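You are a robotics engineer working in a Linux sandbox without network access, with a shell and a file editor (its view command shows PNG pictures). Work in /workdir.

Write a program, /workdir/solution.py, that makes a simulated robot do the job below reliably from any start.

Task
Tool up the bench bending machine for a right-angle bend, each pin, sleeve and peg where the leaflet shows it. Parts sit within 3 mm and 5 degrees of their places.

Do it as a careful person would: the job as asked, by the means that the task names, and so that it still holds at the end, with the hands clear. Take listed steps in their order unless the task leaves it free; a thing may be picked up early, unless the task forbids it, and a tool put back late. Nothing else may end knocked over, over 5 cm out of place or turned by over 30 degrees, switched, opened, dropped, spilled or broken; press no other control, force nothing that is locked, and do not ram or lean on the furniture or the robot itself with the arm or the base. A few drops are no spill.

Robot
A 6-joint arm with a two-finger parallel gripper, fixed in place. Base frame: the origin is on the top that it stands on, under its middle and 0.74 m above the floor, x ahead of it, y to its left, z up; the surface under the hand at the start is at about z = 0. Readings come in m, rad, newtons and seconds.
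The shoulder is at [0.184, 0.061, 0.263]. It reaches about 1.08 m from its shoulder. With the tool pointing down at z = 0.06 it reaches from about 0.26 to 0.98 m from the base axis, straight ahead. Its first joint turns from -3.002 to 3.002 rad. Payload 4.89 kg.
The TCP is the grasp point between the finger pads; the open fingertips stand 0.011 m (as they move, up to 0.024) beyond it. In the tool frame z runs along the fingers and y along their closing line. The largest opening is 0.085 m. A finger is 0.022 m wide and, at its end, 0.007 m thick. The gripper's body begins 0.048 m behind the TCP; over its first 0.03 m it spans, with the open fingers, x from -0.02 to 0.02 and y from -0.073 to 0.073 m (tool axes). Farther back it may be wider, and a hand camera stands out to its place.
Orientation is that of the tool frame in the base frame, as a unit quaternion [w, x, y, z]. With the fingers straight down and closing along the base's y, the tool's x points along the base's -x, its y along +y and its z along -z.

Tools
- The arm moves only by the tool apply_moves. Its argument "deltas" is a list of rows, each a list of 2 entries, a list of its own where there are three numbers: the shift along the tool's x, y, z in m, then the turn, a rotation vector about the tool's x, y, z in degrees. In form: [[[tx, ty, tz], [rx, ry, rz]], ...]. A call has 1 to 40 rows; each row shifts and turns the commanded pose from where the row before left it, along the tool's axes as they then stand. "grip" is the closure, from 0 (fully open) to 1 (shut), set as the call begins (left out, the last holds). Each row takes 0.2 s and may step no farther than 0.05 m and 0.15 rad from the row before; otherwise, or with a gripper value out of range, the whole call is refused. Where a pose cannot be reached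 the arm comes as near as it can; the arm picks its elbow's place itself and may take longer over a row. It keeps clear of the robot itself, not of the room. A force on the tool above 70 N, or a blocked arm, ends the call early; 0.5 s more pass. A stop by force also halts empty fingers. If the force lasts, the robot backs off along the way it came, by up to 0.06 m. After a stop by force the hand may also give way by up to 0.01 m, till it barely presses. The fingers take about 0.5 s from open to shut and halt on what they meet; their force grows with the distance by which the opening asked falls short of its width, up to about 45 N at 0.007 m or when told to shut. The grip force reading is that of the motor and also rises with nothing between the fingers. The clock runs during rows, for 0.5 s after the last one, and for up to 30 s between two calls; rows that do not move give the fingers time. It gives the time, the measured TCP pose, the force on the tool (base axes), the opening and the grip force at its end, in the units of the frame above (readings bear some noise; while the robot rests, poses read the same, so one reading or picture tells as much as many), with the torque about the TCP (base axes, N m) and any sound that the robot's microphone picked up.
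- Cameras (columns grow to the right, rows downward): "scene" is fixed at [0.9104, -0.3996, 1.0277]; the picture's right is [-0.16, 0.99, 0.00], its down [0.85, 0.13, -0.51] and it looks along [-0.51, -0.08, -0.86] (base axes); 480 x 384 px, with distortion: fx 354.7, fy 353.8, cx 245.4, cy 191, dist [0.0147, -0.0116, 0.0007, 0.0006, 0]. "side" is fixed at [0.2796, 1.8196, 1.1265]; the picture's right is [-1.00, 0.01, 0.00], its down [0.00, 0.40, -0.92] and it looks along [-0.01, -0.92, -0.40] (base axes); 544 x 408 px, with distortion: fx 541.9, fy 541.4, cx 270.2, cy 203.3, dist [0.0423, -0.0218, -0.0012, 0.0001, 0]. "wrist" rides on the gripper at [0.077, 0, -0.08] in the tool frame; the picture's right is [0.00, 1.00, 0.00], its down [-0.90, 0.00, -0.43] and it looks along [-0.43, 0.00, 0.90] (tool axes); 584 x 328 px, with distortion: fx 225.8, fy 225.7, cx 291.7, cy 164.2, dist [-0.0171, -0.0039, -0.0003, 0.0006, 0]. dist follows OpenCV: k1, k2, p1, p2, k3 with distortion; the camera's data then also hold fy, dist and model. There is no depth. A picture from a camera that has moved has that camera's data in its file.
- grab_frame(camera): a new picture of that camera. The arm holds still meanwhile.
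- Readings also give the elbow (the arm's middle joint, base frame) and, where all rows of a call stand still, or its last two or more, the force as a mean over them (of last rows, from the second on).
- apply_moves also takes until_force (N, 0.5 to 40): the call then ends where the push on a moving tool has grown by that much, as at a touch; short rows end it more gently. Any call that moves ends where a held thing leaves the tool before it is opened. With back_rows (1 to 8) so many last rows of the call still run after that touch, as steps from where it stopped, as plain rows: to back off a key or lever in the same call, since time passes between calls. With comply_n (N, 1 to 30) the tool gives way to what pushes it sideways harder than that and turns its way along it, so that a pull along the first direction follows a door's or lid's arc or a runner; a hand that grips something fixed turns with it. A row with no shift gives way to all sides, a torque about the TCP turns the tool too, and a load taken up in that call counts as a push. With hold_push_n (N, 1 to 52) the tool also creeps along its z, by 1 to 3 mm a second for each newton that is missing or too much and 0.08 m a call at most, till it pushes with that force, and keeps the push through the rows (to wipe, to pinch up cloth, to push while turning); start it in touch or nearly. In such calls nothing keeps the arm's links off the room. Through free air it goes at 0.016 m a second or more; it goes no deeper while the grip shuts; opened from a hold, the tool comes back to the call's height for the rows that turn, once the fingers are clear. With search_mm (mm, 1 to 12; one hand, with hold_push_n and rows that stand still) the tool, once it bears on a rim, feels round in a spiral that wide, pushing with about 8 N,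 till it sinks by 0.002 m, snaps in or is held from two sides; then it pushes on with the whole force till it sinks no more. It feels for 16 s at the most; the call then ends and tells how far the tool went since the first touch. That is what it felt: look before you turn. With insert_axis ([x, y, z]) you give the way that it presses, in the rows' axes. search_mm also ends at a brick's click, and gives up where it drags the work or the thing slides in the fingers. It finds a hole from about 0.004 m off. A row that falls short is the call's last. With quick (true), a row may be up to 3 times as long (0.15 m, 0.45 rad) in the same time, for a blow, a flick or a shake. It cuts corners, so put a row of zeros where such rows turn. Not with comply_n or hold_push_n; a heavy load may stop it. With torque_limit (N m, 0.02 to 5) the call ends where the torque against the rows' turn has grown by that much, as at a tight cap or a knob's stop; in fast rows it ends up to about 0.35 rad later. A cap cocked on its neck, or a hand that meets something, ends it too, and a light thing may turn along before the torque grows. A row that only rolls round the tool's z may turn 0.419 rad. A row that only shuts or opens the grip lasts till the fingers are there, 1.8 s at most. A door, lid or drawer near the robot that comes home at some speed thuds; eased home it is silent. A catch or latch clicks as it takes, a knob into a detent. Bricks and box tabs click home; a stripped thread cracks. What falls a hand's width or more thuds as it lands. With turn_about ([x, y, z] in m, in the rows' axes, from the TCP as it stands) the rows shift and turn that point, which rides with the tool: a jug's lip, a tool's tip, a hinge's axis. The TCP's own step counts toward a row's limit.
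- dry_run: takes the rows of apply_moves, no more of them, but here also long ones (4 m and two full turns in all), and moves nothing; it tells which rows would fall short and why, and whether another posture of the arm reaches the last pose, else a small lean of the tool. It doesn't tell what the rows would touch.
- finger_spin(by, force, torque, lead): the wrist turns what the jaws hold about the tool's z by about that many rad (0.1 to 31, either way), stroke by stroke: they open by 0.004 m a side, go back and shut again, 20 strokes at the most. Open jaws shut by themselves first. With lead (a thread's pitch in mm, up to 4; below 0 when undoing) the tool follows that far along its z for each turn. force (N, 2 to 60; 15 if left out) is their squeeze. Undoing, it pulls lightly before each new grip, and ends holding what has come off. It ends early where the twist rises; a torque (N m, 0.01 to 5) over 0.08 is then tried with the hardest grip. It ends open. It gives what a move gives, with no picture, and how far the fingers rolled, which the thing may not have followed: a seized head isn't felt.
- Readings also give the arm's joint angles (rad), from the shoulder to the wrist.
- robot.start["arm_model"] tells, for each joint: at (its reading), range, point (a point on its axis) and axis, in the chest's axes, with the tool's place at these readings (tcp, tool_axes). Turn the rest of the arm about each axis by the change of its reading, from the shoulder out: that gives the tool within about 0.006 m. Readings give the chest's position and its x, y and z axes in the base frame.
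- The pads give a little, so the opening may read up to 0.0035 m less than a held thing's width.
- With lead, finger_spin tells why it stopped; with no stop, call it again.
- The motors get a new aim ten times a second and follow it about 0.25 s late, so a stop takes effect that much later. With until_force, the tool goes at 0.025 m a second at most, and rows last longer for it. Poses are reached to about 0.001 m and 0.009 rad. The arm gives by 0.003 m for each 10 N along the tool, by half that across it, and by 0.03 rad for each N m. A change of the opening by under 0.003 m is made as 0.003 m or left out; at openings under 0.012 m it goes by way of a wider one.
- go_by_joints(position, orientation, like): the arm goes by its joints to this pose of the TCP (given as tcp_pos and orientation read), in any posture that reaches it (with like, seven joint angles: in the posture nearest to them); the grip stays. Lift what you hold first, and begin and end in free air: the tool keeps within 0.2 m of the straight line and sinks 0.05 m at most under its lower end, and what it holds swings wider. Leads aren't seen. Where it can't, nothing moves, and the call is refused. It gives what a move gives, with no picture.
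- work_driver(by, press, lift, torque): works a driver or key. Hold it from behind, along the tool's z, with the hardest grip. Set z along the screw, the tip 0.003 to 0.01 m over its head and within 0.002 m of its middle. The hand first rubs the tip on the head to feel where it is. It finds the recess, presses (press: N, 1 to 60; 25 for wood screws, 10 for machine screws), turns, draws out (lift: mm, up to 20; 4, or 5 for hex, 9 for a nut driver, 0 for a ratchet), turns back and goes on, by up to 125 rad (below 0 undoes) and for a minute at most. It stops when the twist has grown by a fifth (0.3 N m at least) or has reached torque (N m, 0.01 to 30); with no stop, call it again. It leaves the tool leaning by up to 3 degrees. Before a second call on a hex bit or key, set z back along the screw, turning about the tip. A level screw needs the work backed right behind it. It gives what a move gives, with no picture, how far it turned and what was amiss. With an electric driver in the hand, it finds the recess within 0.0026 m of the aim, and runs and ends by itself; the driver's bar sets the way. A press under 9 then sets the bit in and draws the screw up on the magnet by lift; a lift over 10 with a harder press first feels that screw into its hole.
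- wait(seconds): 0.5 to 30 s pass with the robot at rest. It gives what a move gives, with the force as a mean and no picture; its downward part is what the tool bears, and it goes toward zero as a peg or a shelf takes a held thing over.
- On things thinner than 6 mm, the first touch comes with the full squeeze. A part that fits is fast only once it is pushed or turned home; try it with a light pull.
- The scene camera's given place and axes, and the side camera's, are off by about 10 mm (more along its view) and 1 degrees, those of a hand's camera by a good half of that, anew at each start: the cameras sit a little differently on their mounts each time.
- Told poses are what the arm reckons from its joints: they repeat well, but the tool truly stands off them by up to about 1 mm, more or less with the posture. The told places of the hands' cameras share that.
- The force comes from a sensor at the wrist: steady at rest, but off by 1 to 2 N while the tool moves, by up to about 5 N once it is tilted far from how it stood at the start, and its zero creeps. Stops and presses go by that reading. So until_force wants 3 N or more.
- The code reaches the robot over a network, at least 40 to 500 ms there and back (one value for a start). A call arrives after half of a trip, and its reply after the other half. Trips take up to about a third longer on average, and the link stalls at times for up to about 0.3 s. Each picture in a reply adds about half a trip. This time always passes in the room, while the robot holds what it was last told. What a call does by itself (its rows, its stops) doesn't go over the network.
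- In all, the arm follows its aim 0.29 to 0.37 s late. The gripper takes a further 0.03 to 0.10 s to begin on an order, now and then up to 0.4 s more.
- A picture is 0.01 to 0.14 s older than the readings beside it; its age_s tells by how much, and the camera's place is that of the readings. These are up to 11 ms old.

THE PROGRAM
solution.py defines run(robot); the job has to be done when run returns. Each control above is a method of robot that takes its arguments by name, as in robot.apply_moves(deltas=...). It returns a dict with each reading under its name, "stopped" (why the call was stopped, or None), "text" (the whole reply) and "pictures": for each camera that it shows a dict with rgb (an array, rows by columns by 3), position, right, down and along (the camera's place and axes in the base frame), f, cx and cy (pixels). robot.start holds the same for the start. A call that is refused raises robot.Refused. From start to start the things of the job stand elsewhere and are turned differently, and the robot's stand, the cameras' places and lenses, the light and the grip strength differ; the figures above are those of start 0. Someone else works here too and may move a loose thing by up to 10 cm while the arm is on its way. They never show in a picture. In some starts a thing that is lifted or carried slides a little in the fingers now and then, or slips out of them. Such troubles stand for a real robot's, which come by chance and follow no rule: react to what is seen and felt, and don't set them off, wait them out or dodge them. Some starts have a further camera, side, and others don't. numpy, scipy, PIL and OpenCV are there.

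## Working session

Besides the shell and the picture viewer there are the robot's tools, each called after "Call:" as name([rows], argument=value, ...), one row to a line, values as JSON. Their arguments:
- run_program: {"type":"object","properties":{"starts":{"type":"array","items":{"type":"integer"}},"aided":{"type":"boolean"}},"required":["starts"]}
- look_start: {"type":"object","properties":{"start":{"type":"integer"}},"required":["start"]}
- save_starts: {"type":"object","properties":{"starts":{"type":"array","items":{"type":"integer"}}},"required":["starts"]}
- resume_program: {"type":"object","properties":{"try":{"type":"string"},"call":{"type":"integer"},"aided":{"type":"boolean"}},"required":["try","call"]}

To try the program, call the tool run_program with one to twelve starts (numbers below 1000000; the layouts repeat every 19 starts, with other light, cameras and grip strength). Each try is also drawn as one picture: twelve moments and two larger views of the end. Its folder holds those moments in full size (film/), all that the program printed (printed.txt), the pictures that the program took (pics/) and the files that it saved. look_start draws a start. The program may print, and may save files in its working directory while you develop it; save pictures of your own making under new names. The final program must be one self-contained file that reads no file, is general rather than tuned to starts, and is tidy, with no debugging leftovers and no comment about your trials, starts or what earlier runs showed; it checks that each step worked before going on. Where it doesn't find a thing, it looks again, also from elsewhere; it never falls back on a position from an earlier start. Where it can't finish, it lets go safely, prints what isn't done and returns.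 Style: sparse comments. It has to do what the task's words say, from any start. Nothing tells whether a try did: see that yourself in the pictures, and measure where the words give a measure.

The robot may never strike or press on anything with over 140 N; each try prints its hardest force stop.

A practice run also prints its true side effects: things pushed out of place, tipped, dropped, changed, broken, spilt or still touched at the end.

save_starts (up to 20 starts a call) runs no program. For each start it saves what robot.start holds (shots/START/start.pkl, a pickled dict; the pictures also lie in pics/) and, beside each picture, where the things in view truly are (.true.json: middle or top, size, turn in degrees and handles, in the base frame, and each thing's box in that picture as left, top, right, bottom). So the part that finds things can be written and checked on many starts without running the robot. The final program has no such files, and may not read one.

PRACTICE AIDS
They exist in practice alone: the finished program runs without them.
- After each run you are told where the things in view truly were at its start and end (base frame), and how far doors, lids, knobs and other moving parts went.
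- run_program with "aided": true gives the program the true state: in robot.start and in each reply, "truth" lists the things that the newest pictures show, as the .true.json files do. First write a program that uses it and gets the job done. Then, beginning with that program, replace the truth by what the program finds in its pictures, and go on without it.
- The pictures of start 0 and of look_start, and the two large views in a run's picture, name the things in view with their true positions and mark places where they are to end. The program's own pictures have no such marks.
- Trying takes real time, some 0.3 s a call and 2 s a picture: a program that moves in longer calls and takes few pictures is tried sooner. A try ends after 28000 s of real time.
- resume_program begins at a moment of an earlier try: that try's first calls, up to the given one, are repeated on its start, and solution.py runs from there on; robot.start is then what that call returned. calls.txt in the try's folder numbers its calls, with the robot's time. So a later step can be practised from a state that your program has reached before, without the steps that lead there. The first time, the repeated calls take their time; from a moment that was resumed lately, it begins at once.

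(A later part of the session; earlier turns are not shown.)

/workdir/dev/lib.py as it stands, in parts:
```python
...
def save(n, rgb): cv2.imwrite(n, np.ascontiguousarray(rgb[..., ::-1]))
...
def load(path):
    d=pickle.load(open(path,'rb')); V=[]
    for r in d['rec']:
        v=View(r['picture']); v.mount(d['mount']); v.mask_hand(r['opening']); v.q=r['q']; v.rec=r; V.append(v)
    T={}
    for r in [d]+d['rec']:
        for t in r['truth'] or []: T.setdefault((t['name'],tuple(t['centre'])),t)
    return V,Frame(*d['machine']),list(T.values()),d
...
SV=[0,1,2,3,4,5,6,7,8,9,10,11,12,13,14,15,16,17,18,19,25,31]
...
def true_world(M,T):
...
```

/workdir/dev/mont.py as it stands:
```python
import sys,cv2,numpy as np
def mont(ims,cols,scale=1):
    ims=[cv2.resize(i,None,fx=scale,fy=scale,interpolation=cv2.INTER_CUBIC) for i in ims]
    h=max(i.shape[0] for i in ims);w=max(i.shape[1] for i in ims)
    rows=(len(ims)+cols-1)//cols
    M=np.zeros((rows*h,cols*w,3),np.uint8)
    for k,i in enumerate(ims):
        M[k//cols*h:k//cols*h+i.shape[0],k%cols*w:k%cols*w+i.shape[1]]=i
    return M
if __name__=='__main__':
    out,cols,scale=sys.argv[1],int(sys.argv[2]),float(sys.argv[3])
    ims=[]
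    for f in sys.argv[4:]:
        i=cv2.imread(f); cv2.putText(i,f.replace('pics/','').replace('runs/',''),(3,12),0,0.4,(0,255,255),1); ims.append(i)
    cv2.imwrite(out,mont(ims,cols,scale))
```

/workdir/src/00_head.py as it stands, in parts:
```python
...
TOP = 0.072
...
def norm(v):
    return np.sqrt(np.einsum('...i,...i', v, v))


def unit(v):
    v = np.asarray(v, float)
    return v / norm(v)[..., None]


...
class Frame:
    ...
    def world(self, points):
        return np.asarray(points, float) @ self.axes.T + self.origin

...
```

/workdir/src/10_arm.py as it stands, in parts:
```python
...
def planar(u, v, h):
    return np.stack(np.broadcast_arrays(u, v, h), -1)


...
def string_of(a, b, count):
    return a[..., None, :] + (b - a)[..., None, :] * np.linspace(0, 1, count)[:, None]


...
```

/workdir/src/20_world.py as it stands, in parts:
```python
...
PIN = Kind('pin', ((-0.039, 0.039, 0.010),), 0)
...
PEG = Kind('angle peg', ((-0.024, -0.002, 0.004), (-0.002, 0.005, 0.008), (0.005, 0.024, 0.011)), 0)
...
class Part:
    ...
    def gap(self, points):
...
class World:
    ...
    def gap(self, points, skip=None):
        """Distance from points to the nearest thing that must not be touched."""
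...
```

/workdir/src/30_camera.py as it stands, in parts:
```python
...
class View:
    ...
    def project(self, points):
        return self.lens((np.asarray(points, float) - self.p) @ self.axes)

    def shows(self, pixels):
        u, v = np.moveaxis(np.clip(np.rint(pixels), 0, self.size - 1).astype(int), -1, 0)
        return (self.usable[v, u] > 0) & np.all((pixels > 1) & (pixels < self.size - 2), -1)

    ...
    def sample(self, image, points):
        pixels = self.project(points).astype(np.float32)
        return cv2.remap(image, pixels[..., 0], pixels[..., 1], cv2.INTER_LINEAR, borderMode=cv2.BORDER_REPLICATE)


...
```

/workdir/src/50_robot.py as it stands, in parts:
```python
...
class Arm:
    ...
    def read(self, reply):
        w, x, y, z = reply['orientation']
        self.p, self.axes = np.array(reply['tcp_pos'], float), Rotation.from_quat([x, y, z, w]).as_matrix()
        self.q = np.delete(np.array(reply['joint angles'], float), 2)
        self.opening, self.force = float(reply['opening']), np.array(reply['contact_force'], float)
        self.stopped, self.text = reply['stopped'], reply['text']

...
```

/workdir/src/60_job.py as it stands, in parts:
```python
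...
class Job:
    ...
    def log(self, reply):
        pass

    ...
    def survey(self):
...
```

```bash
cd /workdir && cat src/60_job.py dev/t_aided.py dev/lib.py dev/build.sh
```

```text
# ---------------------------------------------------------------- the job


class Job:
    def __init__(self, robot):
        self.robot, self.arm, self.rng = robot, Arm(robot), np.random.default_rng(0)
        self.world, self.held = None, None
        self.mount, self.sightings, self.views = np.zeros(6), [], []
        self.eye = View(robot.start['pictures']['wrist'])
        self.eye.mask_hand(OPEN)

    # ---- moving

    def posture(self):
        q = inverse(*self.arm.aim, self.arm.q[4] < 0)
        return self.arm.q if np.isnan(q[0]) else q

    def route(self, start, goal, margin=0.015):
        """A free path that stays above the loose parts, except near its ends."""
        def room(q):
            height = lowest(*forward(q), self.arm.opening, self.held) - HEADROOM
            return np.c_[self.world.clearance(q, self.arm.opening, self.held), margin + height / 4]

        first, last = room(np.array([start, goal])) - 0.001

        def free(q):
            need = np.minimum(first + 0.04 * norm(q - start)[:, None], last + 0.04 * norm(q - goal)[:, None])
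            return np.all(room(q) >= np.minimum(need, margin), 1) & (np.sin(q[:, 4]) * np.sign(goal[4]) > 0.24)

        return find_path(start, goal, free, self.rng)

    def travel(self, goal):
        if goal[4] * self.arm.q[4] < 0:
            self.flip_wrist(goal)
        for _ in range(3):
            path = self.route(self.posture(), goal)
            if path is None:
                break
            if self.arm.follow([pose for a, b in zip(path, path[1:]) for pose in poses_along(a, b)]):
                return
            print('TRAVEL', self.arm.q, self.arm.stopped, self.arm.text[-200:])
            if self.arm.stopped:
                raise Trouble('stopped on the way: %s' % self.arm.stopped)
        raise Trouble('no way there')

    def flip_wrist(self, goal):
        """Takes the wrist through its stretched posture, high up and clear of everything."""
        here = self.posture()
        middle = (here + goal) / 2
        options = np.clip(middle + self.rng.normal(0, [0.4, 0.3, 0.3, 0.4, 0, 0.3], (300, 6)), LOW, HIGH)
        sweeps = options[:, None] * [1, 1, 1, 1, 0, 1] + np.outer(np.linspace(0.35, -0.35, 5) * np.sign(here[4]), np.eye(6)[4])
        postures = sweeps.reshape(-1, 6)
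        good = self.world.clearance(postures, self.arm.opening, self.held) > 0.06
        good &= (mast_gap(postures) > 0.03) & (forward(postures)[0][:, 2] > 0.3)
        for sweep in sorted(sweeps[good.reshape(-1, 5).all(1)], key=lambda sweep: norm(sweep[2] - middle))[:3]:
            try:
                self.travel(sweep[0])
                self.arm.swing(sweep[-1])
            except self.robot.Refused as refusal:
                print('REFUSED', refusal)
                continue
            if goal[4] * self.arm.q[4] > 0:
                return
        raise Trouble('the wrist would not turn over')

    # ---- looking

    def snap(self):
        reply = self.robot.grab_frame(camera='wrist')
        view = View(reply['pictures']['wrist'])
        view.mount(self.mount)
        view.mask_hand(self.arm.opening)
        view.q = self.arm.q
        self.views.append(view)
        self.log(reply)
        return view

    def log(self, reply):
        pass

    def hidden(self, eye, q, points):
        """Whether the machine or the robot stands between a camera and the points."""
        ray = string_of(points + 0.012 * unit(eye - points), eye + 0 * points, 16)[..., :-2, :]
        gaps = [self.world.machine_gap(ray) + 0.003, plate_gap(ray), norm(ray[..., :2] - MAST) - 0.035,
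                rod_gap(ray, AXIS - 0.16 * UP, AXIS + 0.02 * UP) - 0.075]
        if self.world.leaflet:
            gaps.append(self.world.leaflet_gap(ray))
        blocked = np.min(gaps, (0, -1)) < 0
        if q is not None:
            balls = np.vstack([arm_balls(q), AXIS + rot(Z, q[0])[:, 1] * [[0.08], [0.15]]])
            blocked |= (rod_gap(balls, eye, points[..., None, :]) < np.r_[ARM_RADII, 0.065, 0.065]).any(-1)
        return blocked

    def viewpoints(self, aims, distances, count):
        """Free postures from which the hand camera looks at one of the aims."""
        rng = self.rng
        axes = tool_axes(rng.uniform(-np.pi, np.pi, count), rng.uniform(-0.6, 0.6, count), rng.uniform(-0.35, 0.35, count))
        sight = apply(axes, unit(CAMERA_AXES[:, 2] - 0.15 * CAMERA_AXES[:, 1]))
        eyes = aims[rng.integers(len(aims), size=count)] - sight * rng.uniform(*distances, (count, 1))
        q = inverse(eyes - apply(axes, CAMERA_PLACE), axes, self.arm.q[4] < 0)
        facing = np.arctan2(*(self.world.machine.origin - AXIS)[1::-1])
        good = (np.abs(np.abs(q[:, 4]) - np.pi / 2) < 0.9) & (np.abs(q[:, 0] - facing) < 1.7) & (q[:, 0] > -2.2)
        good &= self.world.clearance(q, self.arm.opening, self.held) > 0.02
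        return q[good], eyes[good], axes[good] @ CAMERA_AXES

    def in_sight(self, q, eye, axes, points, distance):
        seen = self.eye.shows(self.eye.lens((points - eye) @ axes)) & (norm(points - eye) < distance)
        seen &= unit(eye - points)[:, 2] > 0.6
        seen[seen] = ~self.hidden(eye, q, points[seen])
        return seen

    def tour(self, postures):
        """Takes a picture at each posture, nearest first."""
        postures, views = list(postures), []
        while postures:
            goal = postures.pop(int(np.argmin([norm((q - self.arm.q) * [2, 1, 1, 1, 1, 0.7]) for q in postures])))
            try:
                self.travel(goal)
            except Trouble:
                continue
            views.append(self.snap())
        return views

    def learn(self, view):
        found = sight_holes(view, self.world.machine, HOLES)
        if len(found) >= 4:
            self.sightings.append((view, *map(np.array, zip(*found))))
            self.world.machine, self.mount, miss = calibrate(self.sightings, self.world.machine, self.mount)
            for old in self.views:
                old.mount(self.mount)
        return len(found)

    def find_machine(self):
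        arm = self.arm
        arm.line(arm.p + UP * max(0.33 - arm.p[2], 0.005), step=0.04, grip=0.0)
        guesses = [match_machine(View(self.robot.start['pictures']['scene']), (0.1, 0), 1.1, 0.004, np.radians(np.arange(0, 360, 3)))]
        score, guess = guesses[0]
        self.world = World(guess)
        top = guess.world(planar([-0.16, 0.16, -0.16, 0.16], [-0.13, -0.13, 0.13, 0.13], TOP) * [1.2, 1.2, 1])
        options = [(norm(q - arm.q) + 4 * (1 - unit(eye - top.mean(0))[2]), q)
                   for q, eye, axes in zip(*self.viewpoints(top.mean(0)[None], (0.34, 0.46), 1500))
                   if self.in_sight(q, eye, axes, top, 0.7).all()]
        self.travel(min(options, key=lambda option: option[0])[1])
        view = self.snap()
        score2, frame = match_machine(view, guess.origin, 0.3, 0.003, np.radians(np.arange(0, 360, 3)))
        score3, frame = match_machine(view, frame.origin, 0.22, 0.0015, frame.yaw + np.radians(np.arange(-3, 3.1, 0.5)))
        self.world.machine = frame
        self.learn(view)

    def survey(self):
        (x0, y0), (x1, y1) = BENCH
        cells = self.world.machine.world(planar(np.arange(x0, x1, 0.05), np.arange(y0, y1, 0.05)[:, None], 0.02).reshape(-1, 3))
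        cells = cells[(self.world.machine_gap(cells) > 0.005) & (plate_gap(cells + 0.05 * UP) > 0)]
        q, eyes, axes = (a[:250] for a in self.viewpoints(cells, (0.36, 0.5), 3000))
        seen = np.array([self.in_sight(*option, cells, 0.6) for option in zip(q, eyes, axes)])
        worth = seen * (0.4 / norm(eyes[:, None] - cells))
        need, chosen = 1 + 2 * (norm(cells - self.world.machine.origin) < 0.45) * 1.0, []
        for _ in range(9):
            apart = np.min([np.minimum(norm(eyes - eyes[k]) / 0.2, 1) for k in chosen] + [np.ones(len(q))], 0)
            chosen.append(int(np.argmax(worth @ need * apart)))
            need[seen[chosen[-1]]] *= 0.3
        views = self.tour(q[chosen])
        [self.learn(view) for view in views]

    def study_machine(self, distances, count):
        """Looks at the holes from several sides, to pin down the machine and the camera."""
        holes = self.world.machine.world(planar(HOLES[:, 0], HOLES[:, 1], TOP))
        q, eyes, axes = (a[:120] for a in self.viewpoints(holes[:9], distances, 1000))
        worth = np.array([self.in_sight(*option, holes, 0.5).mean() for option in zip(q, eyes, axes)])
        worth *= np.exp(-0.15 * norm(q - self.arm.q))
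        chosen = []
        for _ in range(count):
            chosen.append(int(np.argmax(worth)))
            worth *= norm((axes - axes[chosen[-1]]).reshape(-1, 9)) ** 0.5
        [self.learn(view) for view in self.tour(q[chosen])]

    # ---- handling

    def pick(self, part, grasp):
        arm = self.arm
        p, axes = grasp.way[-1]
        if not arm.follow(grasp.way[1:], 0.02, until_force=6):
            print('BLOCKED', arm.stopped, arm.p - p)
            arm.follow(grasp.way[:1], 0.02)
            raise Trouble('something is in the way of the fingers')
        arm.settle(p, axes, grasp.held.centre)
        held = part.seen_from(arm.p, arm.axes)
        arm.grip(0)
        if abs(arm.opening + 0.0005 - 2 * part.radius) > 0.003:
            print('MISSED', arm.opening)
            arm.grip(grasp.width)
            arm.follow(grasp.way[1::-1], 0.02)
            raise Trouble('the fingers missed')
        self.held = Part(part.kind, held.centre * [1, 0, 1], held.axis * [1, 0, 1])
        self.world.parts.remove(part)
        if not arm.follow(grasp.way[1::-1], 0.02, until_force=25):
            raise Trouble('lifting failed: %s' % arm.stopped)

    def put(self, goal, place, depth):
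        arm, axes = self.arm, place.way[-1][1]
        self.travel(place.entry)
        self.check_held()
        seat = goal.centre - axes @ self.held.centre + place.short * UP
        point = self.held.centre - self.held.half * self.held.axis
        arm.line(seat + (depth + 0.006) * UP, axes, until_force=6)
        arm.settle(seat + (depth + 0.006) * UP, axes, point)
        extra = 0 if place.short else 0.002
        arm.line(arm.aim[0] - (depth + 0.006 + extra) * UP, until_force=7)
        left = arm.p[2] - seat[2]
        if abs(left) > 0.001: print(' down', goal.kind.name, 'left %.1f' % (left * 1000), 'off', ((arm.p - seat)[:2] * 1000).round(1), bool(arm.stopped))
        if left > 0.002 and depth:
            arm.press(10, search_mm=5)
            print(' search left %.1f' % ((arm.p[2] - seat[2]) * 1000), ((arm.p - seat)[:2] * 1000).round(1), arm.force, (arm.stopped or '')[17:40])
            if arm.p[2] - seat[2] > 0.001:
                arm.press(30)
                print(' press left %.1f' % ((arm.p[2] - seat[2]) * 1000), arm.force, arm.stopped)
        arm.grip(place.width)
        self.held = None
        self.world.parts.append(goal)
        arm.line(arm.aim[0] * [1, 1, 0] + place.way[0][0][2] * UP + 0.015 * UP)


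import pickle, time
KINDS={'hardened pin':PIN,'stop sleeve':STOP,'bright roller':ROLLER,'large former':FORMER,'angle peg':PEG}
np.set_printoptions(precision=3,suppress=True,linewidth=170)
class Dev(Job):
    tag = ''
    def log(self, reply):
        self.truth = reply.get('truth') or []
        self.rec.append(dict(picture=reply['pictures']['wrist'], q=self.arm.q, p=self.arm.p, axes=self.arm.axes, opening=self.arm.opening, truth=self.truth, tag=self.tag,
                             held=self.held and (self.held.kind.name, self.held.centre, self.held.axis), t=reply.get('time_s')))
    def true_part(self, t, hint=None):
        yaw = np.radians(t['yaw'])
        ax = UP if t['tilt']<45 else -UP if t['tilt']>135 else np.array([np.sin(yaw),-np.cos(yaw),0])
        if abs(ax[2])<.5 and t['name']=='angle peg':
            v=self.views[-1]; c=np.array(t['centre'])
            for v in self.views[::-1]:
                if v.shows(v.project(c)): break
            red=lambda P:(lambda x:x[0]-x[1])(v.sample(v.rgb,P[None,None])[0,0].astype(float))
            if red(c+.015*ax)<red(c-.015*ax): ax=-ax
        return Part(KINDS[t['name']], t['centre'], ax)
    def check_held(self, tag='held'):
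        self.tag=tag; self.snap()
        ts=[t for t in self.truth if KINDS.get(t['name']) is self.held.kind]
        if not ts: print(' held not in view'); return
        t=min(ts,key=lambda t:norm(t['centre']-self.arm.p)); w=self.held.moved(self.arm.p,self.arm.axes)
        d=self.arm.axes.T@(t['centre']-w.centre)*1000
        if norm(d)>1.5 or abs(t['tilt']-np.degrees(np.arccos(w.axis[2])))>1.5: print(' ',tag,'slide',d.round(1),'tilt',t['tilt'],'expected %.0f'%np.degrees(np.arccos(w.axis[2])),'open',self.arm.opening)
        if norm(d)>2: self.held.centre=self.held.centre+d*[1,0,1]/1000
    def relook(self, part, tag):
        self.tag=tag; self.snap()
        ts=[t for t in self.truth if KINDS.get(t['name']) is part.kind]
        if not ts: print(' not in view'); return True
        t=min(ts,key=lambda t:norm(t['centre']-part.centre))
        if norm(t['centre']-part.centre)>.002:
            print(' MOVED',tag,part.kind.name,t['centre']-part.centre,t['tilt']); new=self.true_part(t); part.centre,part.axis=new.centre,new.axis; return False
        return True
    def work(self):
        self.tag='survey'
        self.find_machine(); self.study_machine((.3,.4),2); self.survey()
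        w=self.world; w.ceiling=0
        for r in [self.robot.start]+self.rec:
            for t in r['truth']:
                if t['name'] in KINDS:
                    if all(norm(p.centre-t['centre'])>.005 for p in w.parts): w.parts.append(self.true_part(t))
                elif t['name']=='pin holder': w.holder=Frame(*t['centre'][:2],np.radians(t['yaw']))
                elif t['name']=='leaflet':
                    f=Frame(*t['centre'][:2],np.radians(t['yaw'])); w.leaflet=Frame(*f.world([0,-.0965,0])[:2],f.yaw)
        if not w.leaflet: print('NO LEAFLET'); return
        self.tag='machine'; self.study_machine((.16,.24),3)
        done=[]; M=w.machine
        for kind,xy in [(PIN,CENTRE),(PIN,FRONT_RIGHT),(PIN,LEFT_RAIL),(STOP,LEFT_RAIL),(ROLLER,FRONT_RIGHT),(FORMER,CENTRE),(PEG,RIGHT_ANGLE)]:
            z,depth={PIN:(TOP-.03+.039,.03),PEG:(TOP+.002,.022)}.get(kind,(TOP+kind.stack[0][1],.048))
            goal=Part(kind,M.world([*xy,z]))
            for it in range(6):
                part=max([p for p in w.parts if p.kind is kind and p not in done],key=lambda p:w.gap(p.centre[None]+[0,0,.03],p)[0])
                stop,grasp,place=next(plan_steps(w,part,goal,depth))
                if grasp.cost+place.cost>1.5 or stop is not goal: print(kind.name,'cost %.1f lean %d>%d'%(grasp.cost+place.cost,np.degrees(np.arcsin(grasp.way[0][1][2,0])),np.degrees(np.arcsin(place.way[0][1][2,0]))),'F'*int(grasp.entry[4]<0),'' if stop is goal else 'stage')
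                self.arm.grip(grasp.width)
                self.travel(grasp.entry)
                if not self.relook(part,'entry'): continue
                try: self.pick(part,grasp)
                except Trouble as e:
                    print('TROUBLE',e)
                    if self.held: raise
                    self.relook(part,'after'); continue
                self.check_held('lifted')
                self.put(stop,place,depth if stop is goal else 0)
                self.relook(stop,'placed')
                if stop is goal: break
            done.append(goal)
def run(robot):
    job = Dev(robot); job.rec = []
    try: job.work()
    except Trouble as e: print('TROUBLE',e)
    finally:
        m = job.world.machine; print('cpu',round(time.process_time()))
        pickle.dump(dict(rec=job.rec, mount=job.mount, machine=(*m.origin[:2], m.yaw), truth=robot.start.get('truth'), start=robot.start['pictures']), open('survey.pkl', 'wb'))
import glob, sys, pickle, json, time
sys.path.insert(0,'/workdir/dev')
for _f in sorted(glob.glob('/workdir/src/[0-9]*.py')): exec(compile(open(_f).read(),_f,'exec'))
from mont import mont
def save(n, rgb): cv2.imwrite(n, np.ascontiguousarray(rgb[..., ::-1]))
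np.set_printoptions(precision=4,suppress=True,linewidth=170)
def load(path):
    d=pickle.load(open(path,'rb')); V=[]
    for r in d['rec']:
        v=View(r['picture']); v.mount(d['mount']); v.mask_hand(r['opening']); v.q=r['q']; v.rec=r; V.append(v)
    T={}
    for r in [d]+d['rec']:
        for t in r['truth'] or []: T.setdefault((t['name'],tuple(t['centre'])),t)
    return V,Frame(*d['machine']),list(T.values()),d
KINDS={'hardened pin':PIN,'stop sleeve':STOP,'bright roller':ROLLER,'large former':FORMER,'angle peg':PEG}
SV=[0,1,2,3,4,5,6,7,8,9,10,11,12,13,14,15,16,17,18,19,25,31]
def lines(im,v,P,col,sc,off=(0,0)):
    P=np.asarray(P); ok=((P-v.p)@v.axes[:,2])>0.03
    if ok.sum()>1: cv2.polylines(im,[np.int32(((v.project(P[ok])-off+.5)*sc-.5)*16)],False,col,1,cv2.LINE_AA,4)
def boxl(im,v,F,lo,hi,col,sc,off=(0,0)):
    P=np.array([[x,y,z] for x in (lo[0],hi[0]) for y in (lo[1],hi[1]) for z in (lo[2],hi[2])])
    for i in range(8):
        for b in (1,2,4):
            if i&b==0: lines(im,v,F.world(np.linspace(P[i],P[i|b],20)),col,sc,off)
def crop(v,P,half,sc):
    c=v.project(P); o=np.clip(np.int32(c-half),0,v.size-2*np.array(half))
    return cv2.resize(v.rgb[o[1]:o[1]+2*half[1],o[0]:o[0]+2*half[0]],None,fx=sc,fy=sc,interpolation=cv2.INTER_CUBIC),o
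def true_part(t):
    yaw,tilt=np.radians(t['yaw']),np.radians(t['tilt'])
    ax=UP if t['tilt']<45 else -UP if t['tilt']>135 else np.array([np.sin(yaw),-np.cos(yaw),0])*(-1 if t['centre'][1]>.5 else 1)
    return Part(KINDS[t['name']],t['centre'],ax)
def true_world(M,T):
    w=World(M); w.ceiling=0; seen=[]
    for t in T:
        if t['name'] in KINDS:
            if all(norm(p.centre-t['centre'])>.005 for p in w.parts): w.parts.append(true_part(t))
        elif t['name']=='pin holder': w.holder=Frame(*t['centre'][:2],np.radians(t['yaw']))
        elif t['name']=='leaflet':
            f=Frame(*t['centre'][:2],np.radians(t['yaw'])); w.leaflet=Frame(*f.world([0,-.0965,0])[:2],f.yaw)
    return w
#!/bin/bash
cd /workdir; cat src/[0-9]*.py "$@" > solution.py; python3 -m py_compile solution.py && wc -l solution.py
```

View /workdir/start0/pics/000_scene.png

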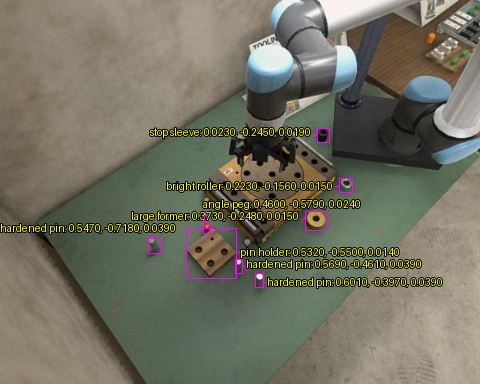

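```bash
cd /workdir && cat dev/mont.py && cat > tmp/a1.py <<'E'
exec(open('dev/lib.py').read())
V,M,T,d=load('runs/015_start11/survey.pkl')
print(len(V),[v.rec['tag'] for v in V])
for t in d['truth']: print(t)
ims=[v.rgb for v in V[:12]]
save('tmp/m.png',np.vstack([np.hstack(ims[i:i+3]) for i in range(0,12,3)]))
E
python3 tmp/a1.py
```

```text
import sys,cv2,numpy as np
def mont(ims,cols,scale=1):
    ims=[cv2.resize(i,None,fx=scale,fy=scale,interpolation=cv2.INTER_CUBIC) for i in ims]
    h=max(i.shape[0] for i in ims);w=max(i.shape[1] for i in ims)
    rows=(len(ims)+cols-1)//cols
    M=np.zeros((rows*h,cols*w,3),np.uint8)
    for k,i in enumerate(ims):
        M[k//cols*h:k//cols*h+i.shape[0],k%cols*w:k%cols*w+i.shape[1]]=i
    return M
if __name__=='__main__':
    out,cols,scale=sys.argv[1],int(sys.argv[2]),float(sys.argv[3])
    ims=[]
    for f in sys.argv[4:]:
        i=cv2.imread(f); cv2.putText(i,f.replace('pics/','').replace('runs/',''),(3,12),0,0.4,(0,255,255),1); ims.append(i)
    cv2.imwrite(out,mont(ims,cols,scale))
43 ['survey', 'survey', 'survey', 'survey', 'survey', 'survey', 'survey', 'survey', 'survey', 'survey', 'survey', 'survey', 'machine', 'machine', 'machine', 'entry', 'lifted', 'held', 'placed', 'entry', 'lifted', 'held', 'placed', 'entry', 'lifted', 'held', 'placed', 'entry', 'lifted', 'held', 'placed', 'entry', 'lifted', 'held', 'placed', 'entry', 'lifted', 'held', 'placed', 'entry', 'lifted', 'held', 'placed']
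{'name': 'hardened pin', 'centre': [0.506, -0.512, 0.039], 'size': [0.02, 0.02, 0.078], 'yaw': -132.0, 'tilt': 0, 'foot_top_z': [0.0, 0.078]}
{'name': 'large former', 'centre': [0.067, -0.323, 0.015], 'size': [0.058, 0.058, 0.03], 'yaw': -18.0, 'tilt': 0, 'foot_top_z': [0.0, 0.03]}
{'name': 'hardened pin', 'centre': [0.457, -0.629, 0.043], 'size': [0.02, 0.02, 0.078], 'yaw': 154.0, 'tilt': 0, 'foot_top_z': [0.004, 0.082]}
{'name': 'bright roller', 'centre': [0.408, -0.307, 0.015], 'size': [0.038, 0.038, 0.03], 'yaw': 158.0, 'tilt': 0, 'foot_top_z': [0.0, 0.03]}
{'name': 'hardened pin', 'centre': [0.574, -0.623, 0.039], 'size': [0.02, 0.02, 0.078], 'yaw': -45.0, 'tilt': 0, 'foot_top_z': [0.0, 0.078]}
{'name': 'stop sleeve', 'centre': [-0.062, -0.344, 0.019], 'size': [0.038, 0.038, 0.038], 'yaw': 139.0, 'tilt': 0, 'foot_top_z': [0.0, 0.038]}
{'name': 'angle peg', 'centre': [0.404, -0.7, 0.03], 'size': [0.022, 0.022, 0.048], 'yaw': 49.0, 'tilt': 3, 'foot_top_z': [0.005, 0.055]}
{'name': 'pin holder', 'centre': [0.468, -0.665, 0.014], 'size': [0.104, 0.108, 0.028], 'yaw': 154.0, 'tilt': 0, 'foot_top_z': [0.0, 0.028]}
```

View /workdir/tmp/m.png

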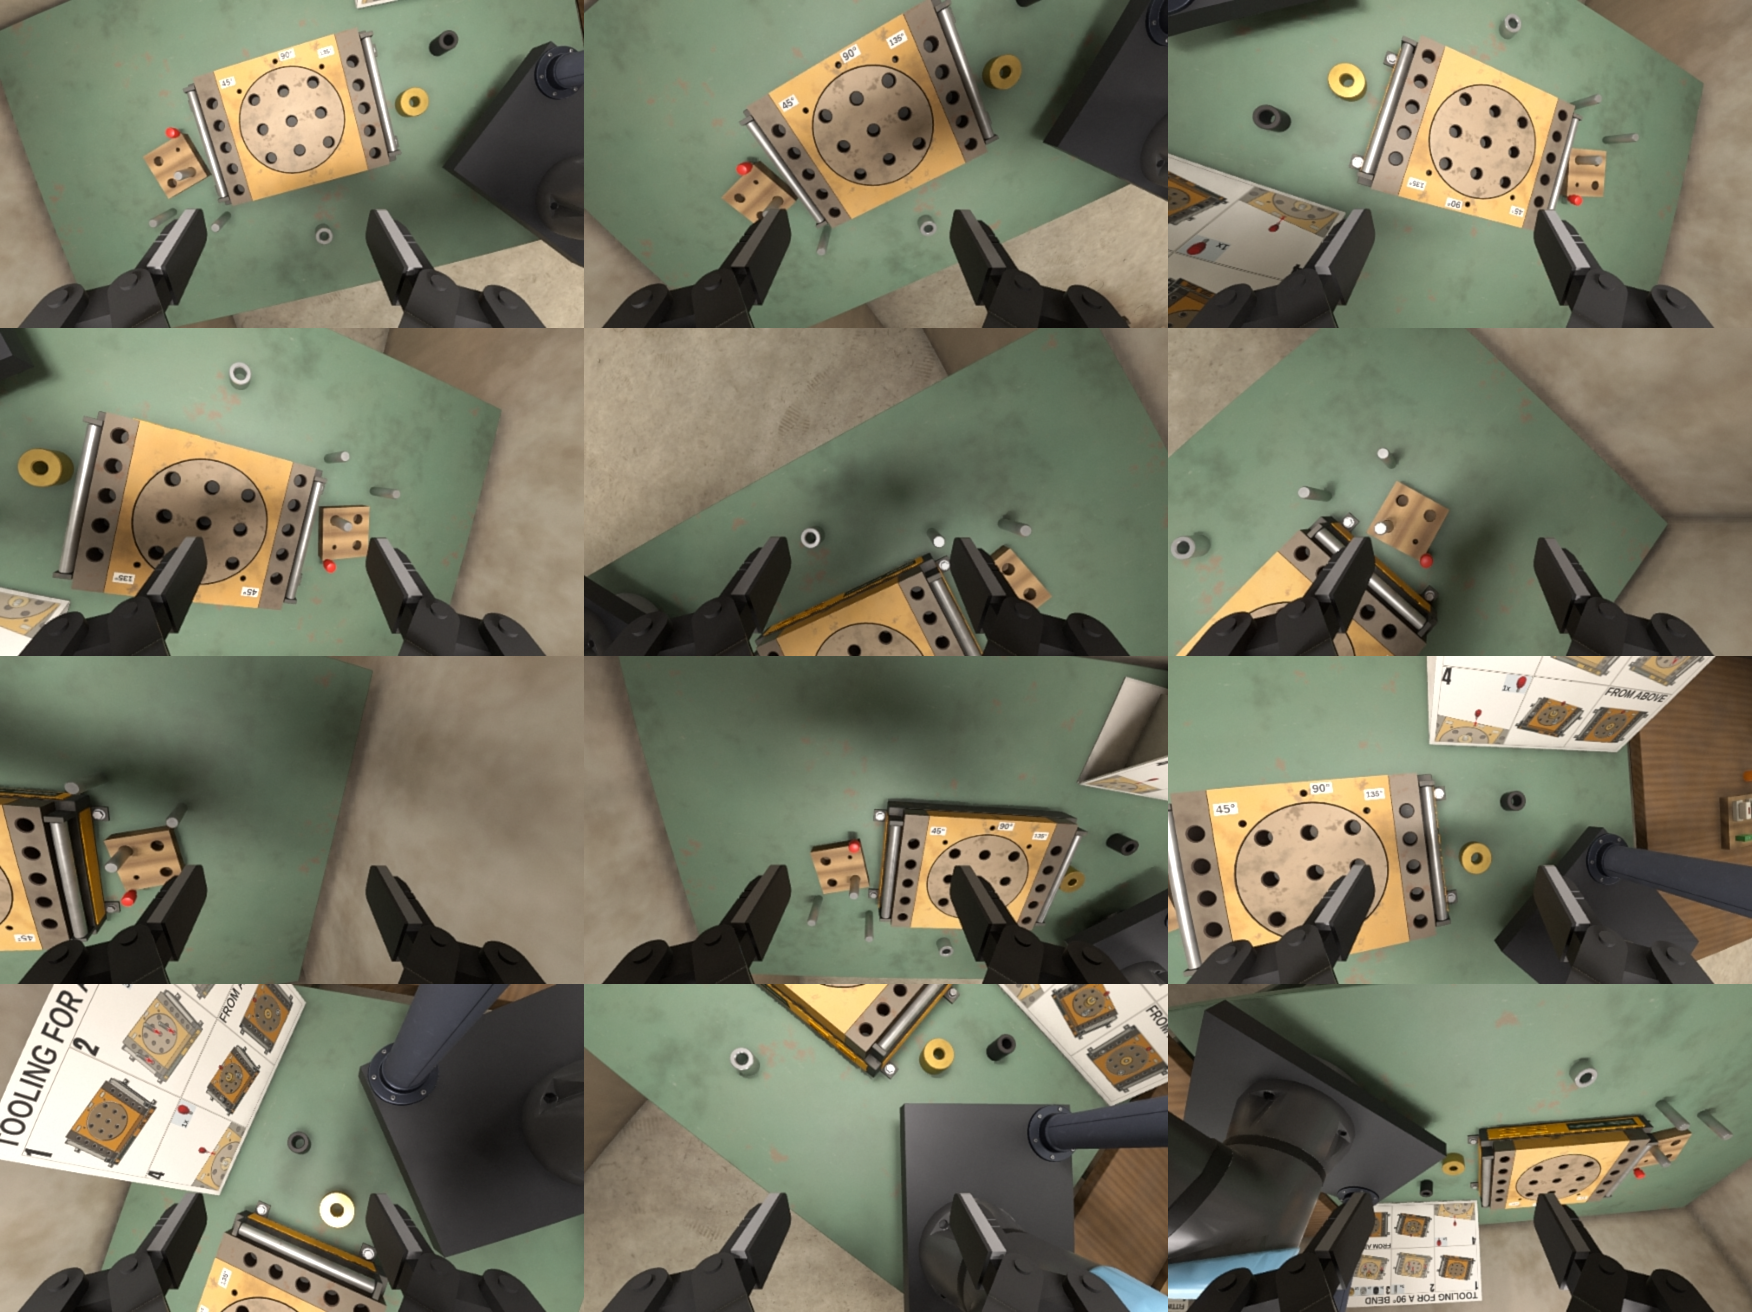

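```bash
cd /workdir && cat > tmp/a2.py <<'E'
exec(open('dev/lib.py').read())
ims=[]
for s in (11,18,5):
    V,M,T,d=load(f'runs/015_start{s}/survey.pkl')
    vs=[v for v in V if v.rec['tag'] in('entry','held','placed')]
    for v in vs[-3:]: ims.append(v.rgb)
    if s==11:
        for v in vs[:3]+vs[12:15]: ims.append(v.rgb)
save('tmp/m.png',mont(ims,3))
E
python3 tmp/a2.py
```

```text
(no output)
```

View /workdir/tmp/m.png

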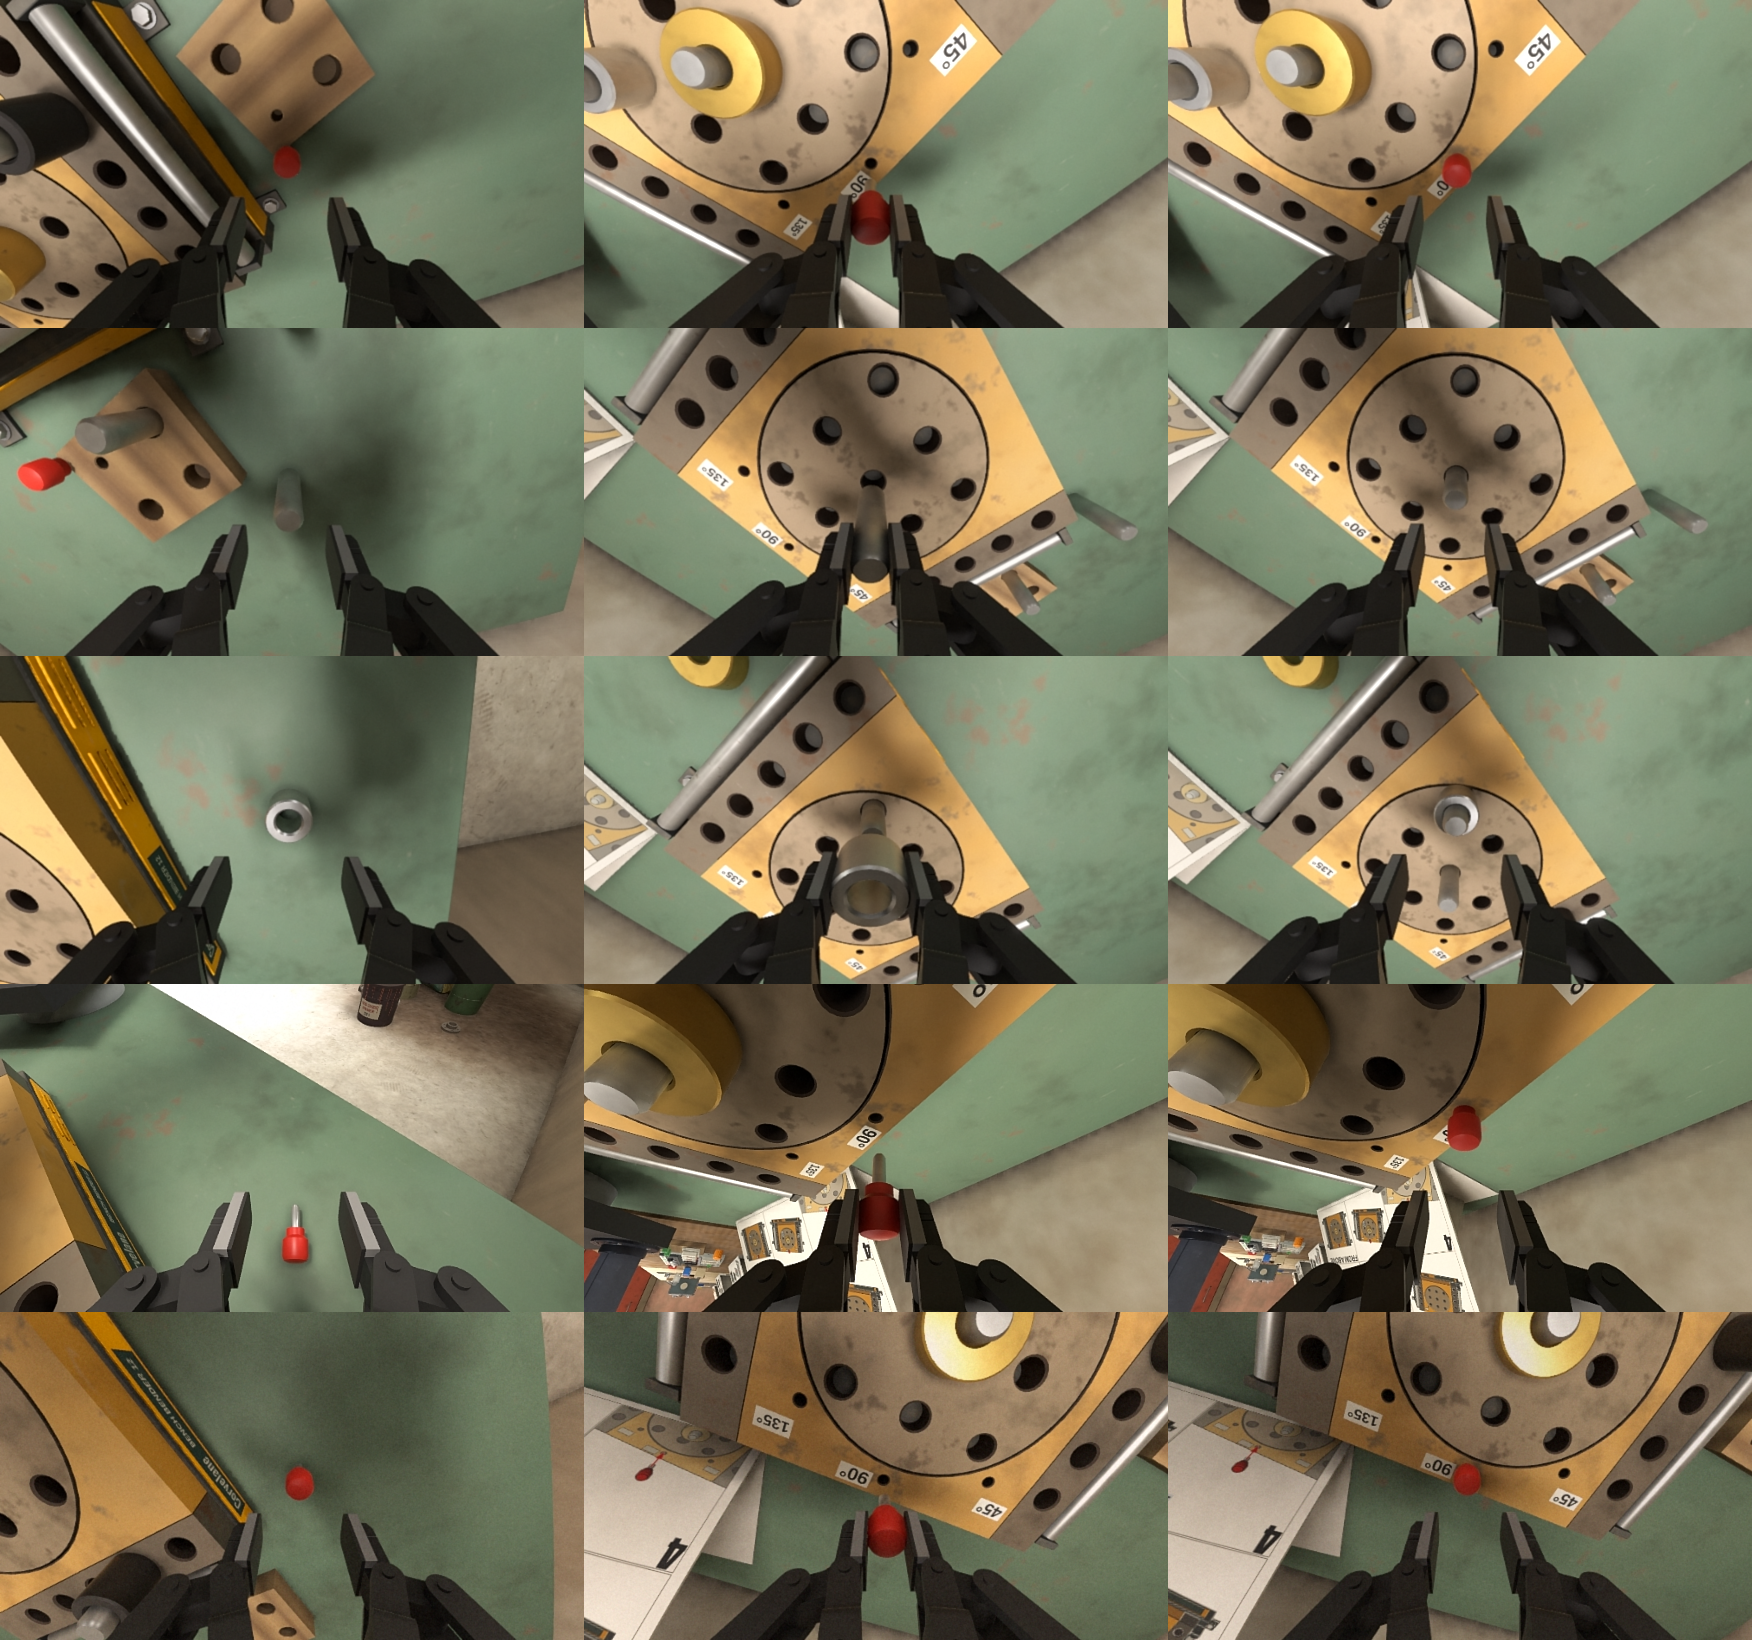

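```bash
cd /workdir && cat > tmp/a3.py <<'E'
exec(open('dev/lib.py').read())
import matplotlib
E
python3 -c "import matplotlib" 2>&1 | tail -1
cat > tmp/a3.py <<'E'
exec(open('dev/lib.py').read())
from collections import defaultdict
S=defaultdict(list); B=[]
for s in SV:
    V,M,T,d=load(f'tmp/sv{s}.pkl'); w=true_world(M,T)
    L=[np.log(cv2.GaussianBlur(v.rgb.astype(np.float32),(0,0),0.8)+10) for v in V]
    F=[np.dstack([l[...,0]-l[...,1],l[...,2]-l[...,1],l.mean(2)]) for l in L]
    cells=M.world(planar(np.arange(-.5,.5,.02),np.arange(-.33,.2,.02)[:,None],0).reshape(-1,3))
    w.ceiling=-1
    cells=cells[w.gap(cells)>.06]
    b=np.vstack([v.sample(f,cells[None])[0][v.shows(v.project(cells))] for v,f in zip(V,F)])
    med=np.median(b,0); B.append(med); print(s,med,np.percentile(b-med,[16,84],axis=0).T.ravel().round(2))
    S['bench'].append((b-med)[::40])
    for v,f in zip(V,F):
        for p in w.parts:
            if p.kind is PEG: P=p.centre+np.outer([.012,.016],p.axis)
            elif p.kind is PIN: P=p.centre+np.outer([0,.015,.03],p.axis)
            else:
                a=np.linspace(0,6.28,6,endpoint=False); u=unit(np.cross(p.axis,[.3,.5,.1])); P=p.centre+(p.radius-.004)*(np.outer(np.cos(a),u)+np.outer(np.sin(a),np.cross(p.axis,u)))+p.axis*(p.half-.003)
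            ray=string_of(P+.012*unit(v.p-P),v.p+0*P,30)
            ok=v.shows(v.project(P))&(w.gap(ray,p).min(1)>0)&(norm(P-v.p)<.6)
            S[p.kind.name].append(v.sample(f,P[None])[0][ok]-med)
        for nm,P in (('holder',w.holder.world([[.02,0,.028],[-.02,0,.028],[0,.0,.028]])),('mach',M.world([[.03,.03,TOP],[-.03,-.03,TOP],[.1,-.1,TOP],[-.1,-.1,TOP]]))):
            S[nm].append(v.sample(f,P[None])[0][v.shows(v.project(P))]-med)
im=np.full((900,1800,3),255,np.uint8)
cols={'bench':(0,160,0),'pin':(0,0,255),'stop sleeve':(0,0,0),'bright roller':(0,200,255),'large former':(220,200,0),'angle peg':(255,0,0),'holder':(150,80,20),'mach':(255,0,255)}
for k,c in cols.items():
    X=np.vstack(S[k]); print(k,len(X),np.percentile(X,[2,16,50,84,98],axis=0).T.round(2).tolist())
    for x in X[np.random.permutation(len(X))[:700]]:
        cv2.circle(im,(int(150+x[0]*380),int(300-x[1]*380)),2,c,-1); cv2.circle(im,(int(1050+x[0]*380),int(300-x[2]*250)),2,c,-1)
save('tmp/m.png',im)
E
python3 tmp/a3.py
```

```text
ModuleNotFoundError: No module named 'matplotlib'
0 [-0.2139 -0.1444  4.9331] [-0.01  0.02 -0.01  0.02 -0.13  0.1 ]
1 [-0.1329 -0.1853  4.8915] [-0.02  0.02 -0.01  0.02 -0.12  0.13]
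2 [-0.1628 -0.1476  4.8269] [-0.01  0.01 -0.01  0.02 -0.22  0.14]
3 [-0.1692 -0.1734  4.8276] [-0.02  0.01 -0.01  0.02 -0.14  0.1 ]
4 [-0.1796 -0.1386  4.9893] [-0.02  0.01 -0.02  0.02 -0.2   0.11]
5 [-0.093  -0.2223  4.6951] [-0.01  0.01 -0.02  0.01 -0.13  0.13]
6 [-0.1619 -0.1836  4.9319] [-0.02  0.02 -0.01  0.02 -0.09  0.08]
7 [-0.1104 -0.2296  4.7349] [-0.02  0.02 -0.01  0.02 -0.1   0.14]
8 [-0.1791 -0.1567  4.8991] [-0.02  0.02 -0.02  0.02 -0.14  0.11]
9 [-0.1804 -0.1825  4.852 ] [-0.01  0.02 -0.01  0.01 -0.16  0.12]
10 [-0.1716 -0.1795  4.8729] [-0.02  0.02 -0.01  0.02 -0.14  0.13]
11 [-0.12   -0.1886  4.8433] [-0.01  0.02 -0.01  0.01 -0.31  0.14]
12 [-0.1168 -0.2122  4.8847] [-0.02  0.02 -0.02  0.02 -0.19  0.15]
13 [-0.1297 -0.2142  4.984 ] [-0.02  0.01 -0.02  0.02 -0.15  0.12]
14 [-0.208  -0.1572  4.8218] [-0.02  0.02 -0.02  0.02 -0.16  0.12]
15 [-0.1769 -0.157   4.7532] [-0.02  0.02 -0.01  0.02 -0.14  0.09]
16 [-0.1719 -0.1696  4.8177] [-0.02  0.02 -0.01  0.02 -0.13  0.14]
17 [-0.1736 -0.1748  4.792 ] [-0.02  0.02 -0.01  0.01 -0.15  0.14]
18 [-0.121  -0.2207  4.8165] [-0.02  0.02 -0.02  0.01 -0.14  0.14]
19 [-0.1532 -0.1776  4.9297] [-0.01  0.02 -0.01  0.02 -0.13  0.1 ]
25 [-0.1598 -0.1913  4.6724] [-0.01  0.02 -0.01  0.01 -0.11  0.12]
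31 [-0.077  -0.2307  4.958 ] [-0.02  0.02 -0.02  0.02 -0.21  0.12]
bench 1081 [[-0.03, -0.02, -0.0, 0.02, 0.07], [-0.03, -0.01, -0.0, 0.02, 0.04], [-0.4, -0.15, -0.0, 0.11, 0.21]]
pin 876 [[0.04, 0.08, 0.14, 0.17, 0.24], [-0.03, 0.02, 0.07, 0.14, 0.18], [-0.59, -0.33, -0.09, 0.37, 0.71]]
stop sleeve 417 [[0.12, 0.15, 0.17, 0.18, 0.2], [0.08, 0.1, 0.12, 0.14, 0.16], [-1.03, -0.8, -0.55, -0.33, -0.13]]
bright roller 521 [[0.11, 0.13, 0.15, 0.16, 0.18], [0.1, 0.12, 0.14, 0.17, 0.2], [-0.09, 0.08, 0.35, 0.56, 0.69]]
large former 528 [[0.13, 0.21, 0.3, 0.32, 0.35], [-0.46, -0.42, -0.38, -0.27, 0.09], [-0.2, -0.03, 0.17, 0.45, 0.61]]
angle peg 209 [[0.62, 0.77, 0.9, 1.1, 1.36], [-0.01, 0.06, 0.11, 0.13, 0.15], [-0.66, -0.19, 0.1, 0.26, 0.34]]
holder 381 [[0.34, 0.35, 0.37, 0.38, 0.4], [-0.16, -0.15, -0.14, -0.12, -0.11], [-0.47, -0.12, 0.03, 0.1, 0.17]]
mach 404 [[0.25, 0.26, 0.29, 0.37, 0.39], [-0.32, -0.28, -0.19, -0.0, 0.02], [-0.13, 0.14, 0.31, 0.43, 0.51]]
```

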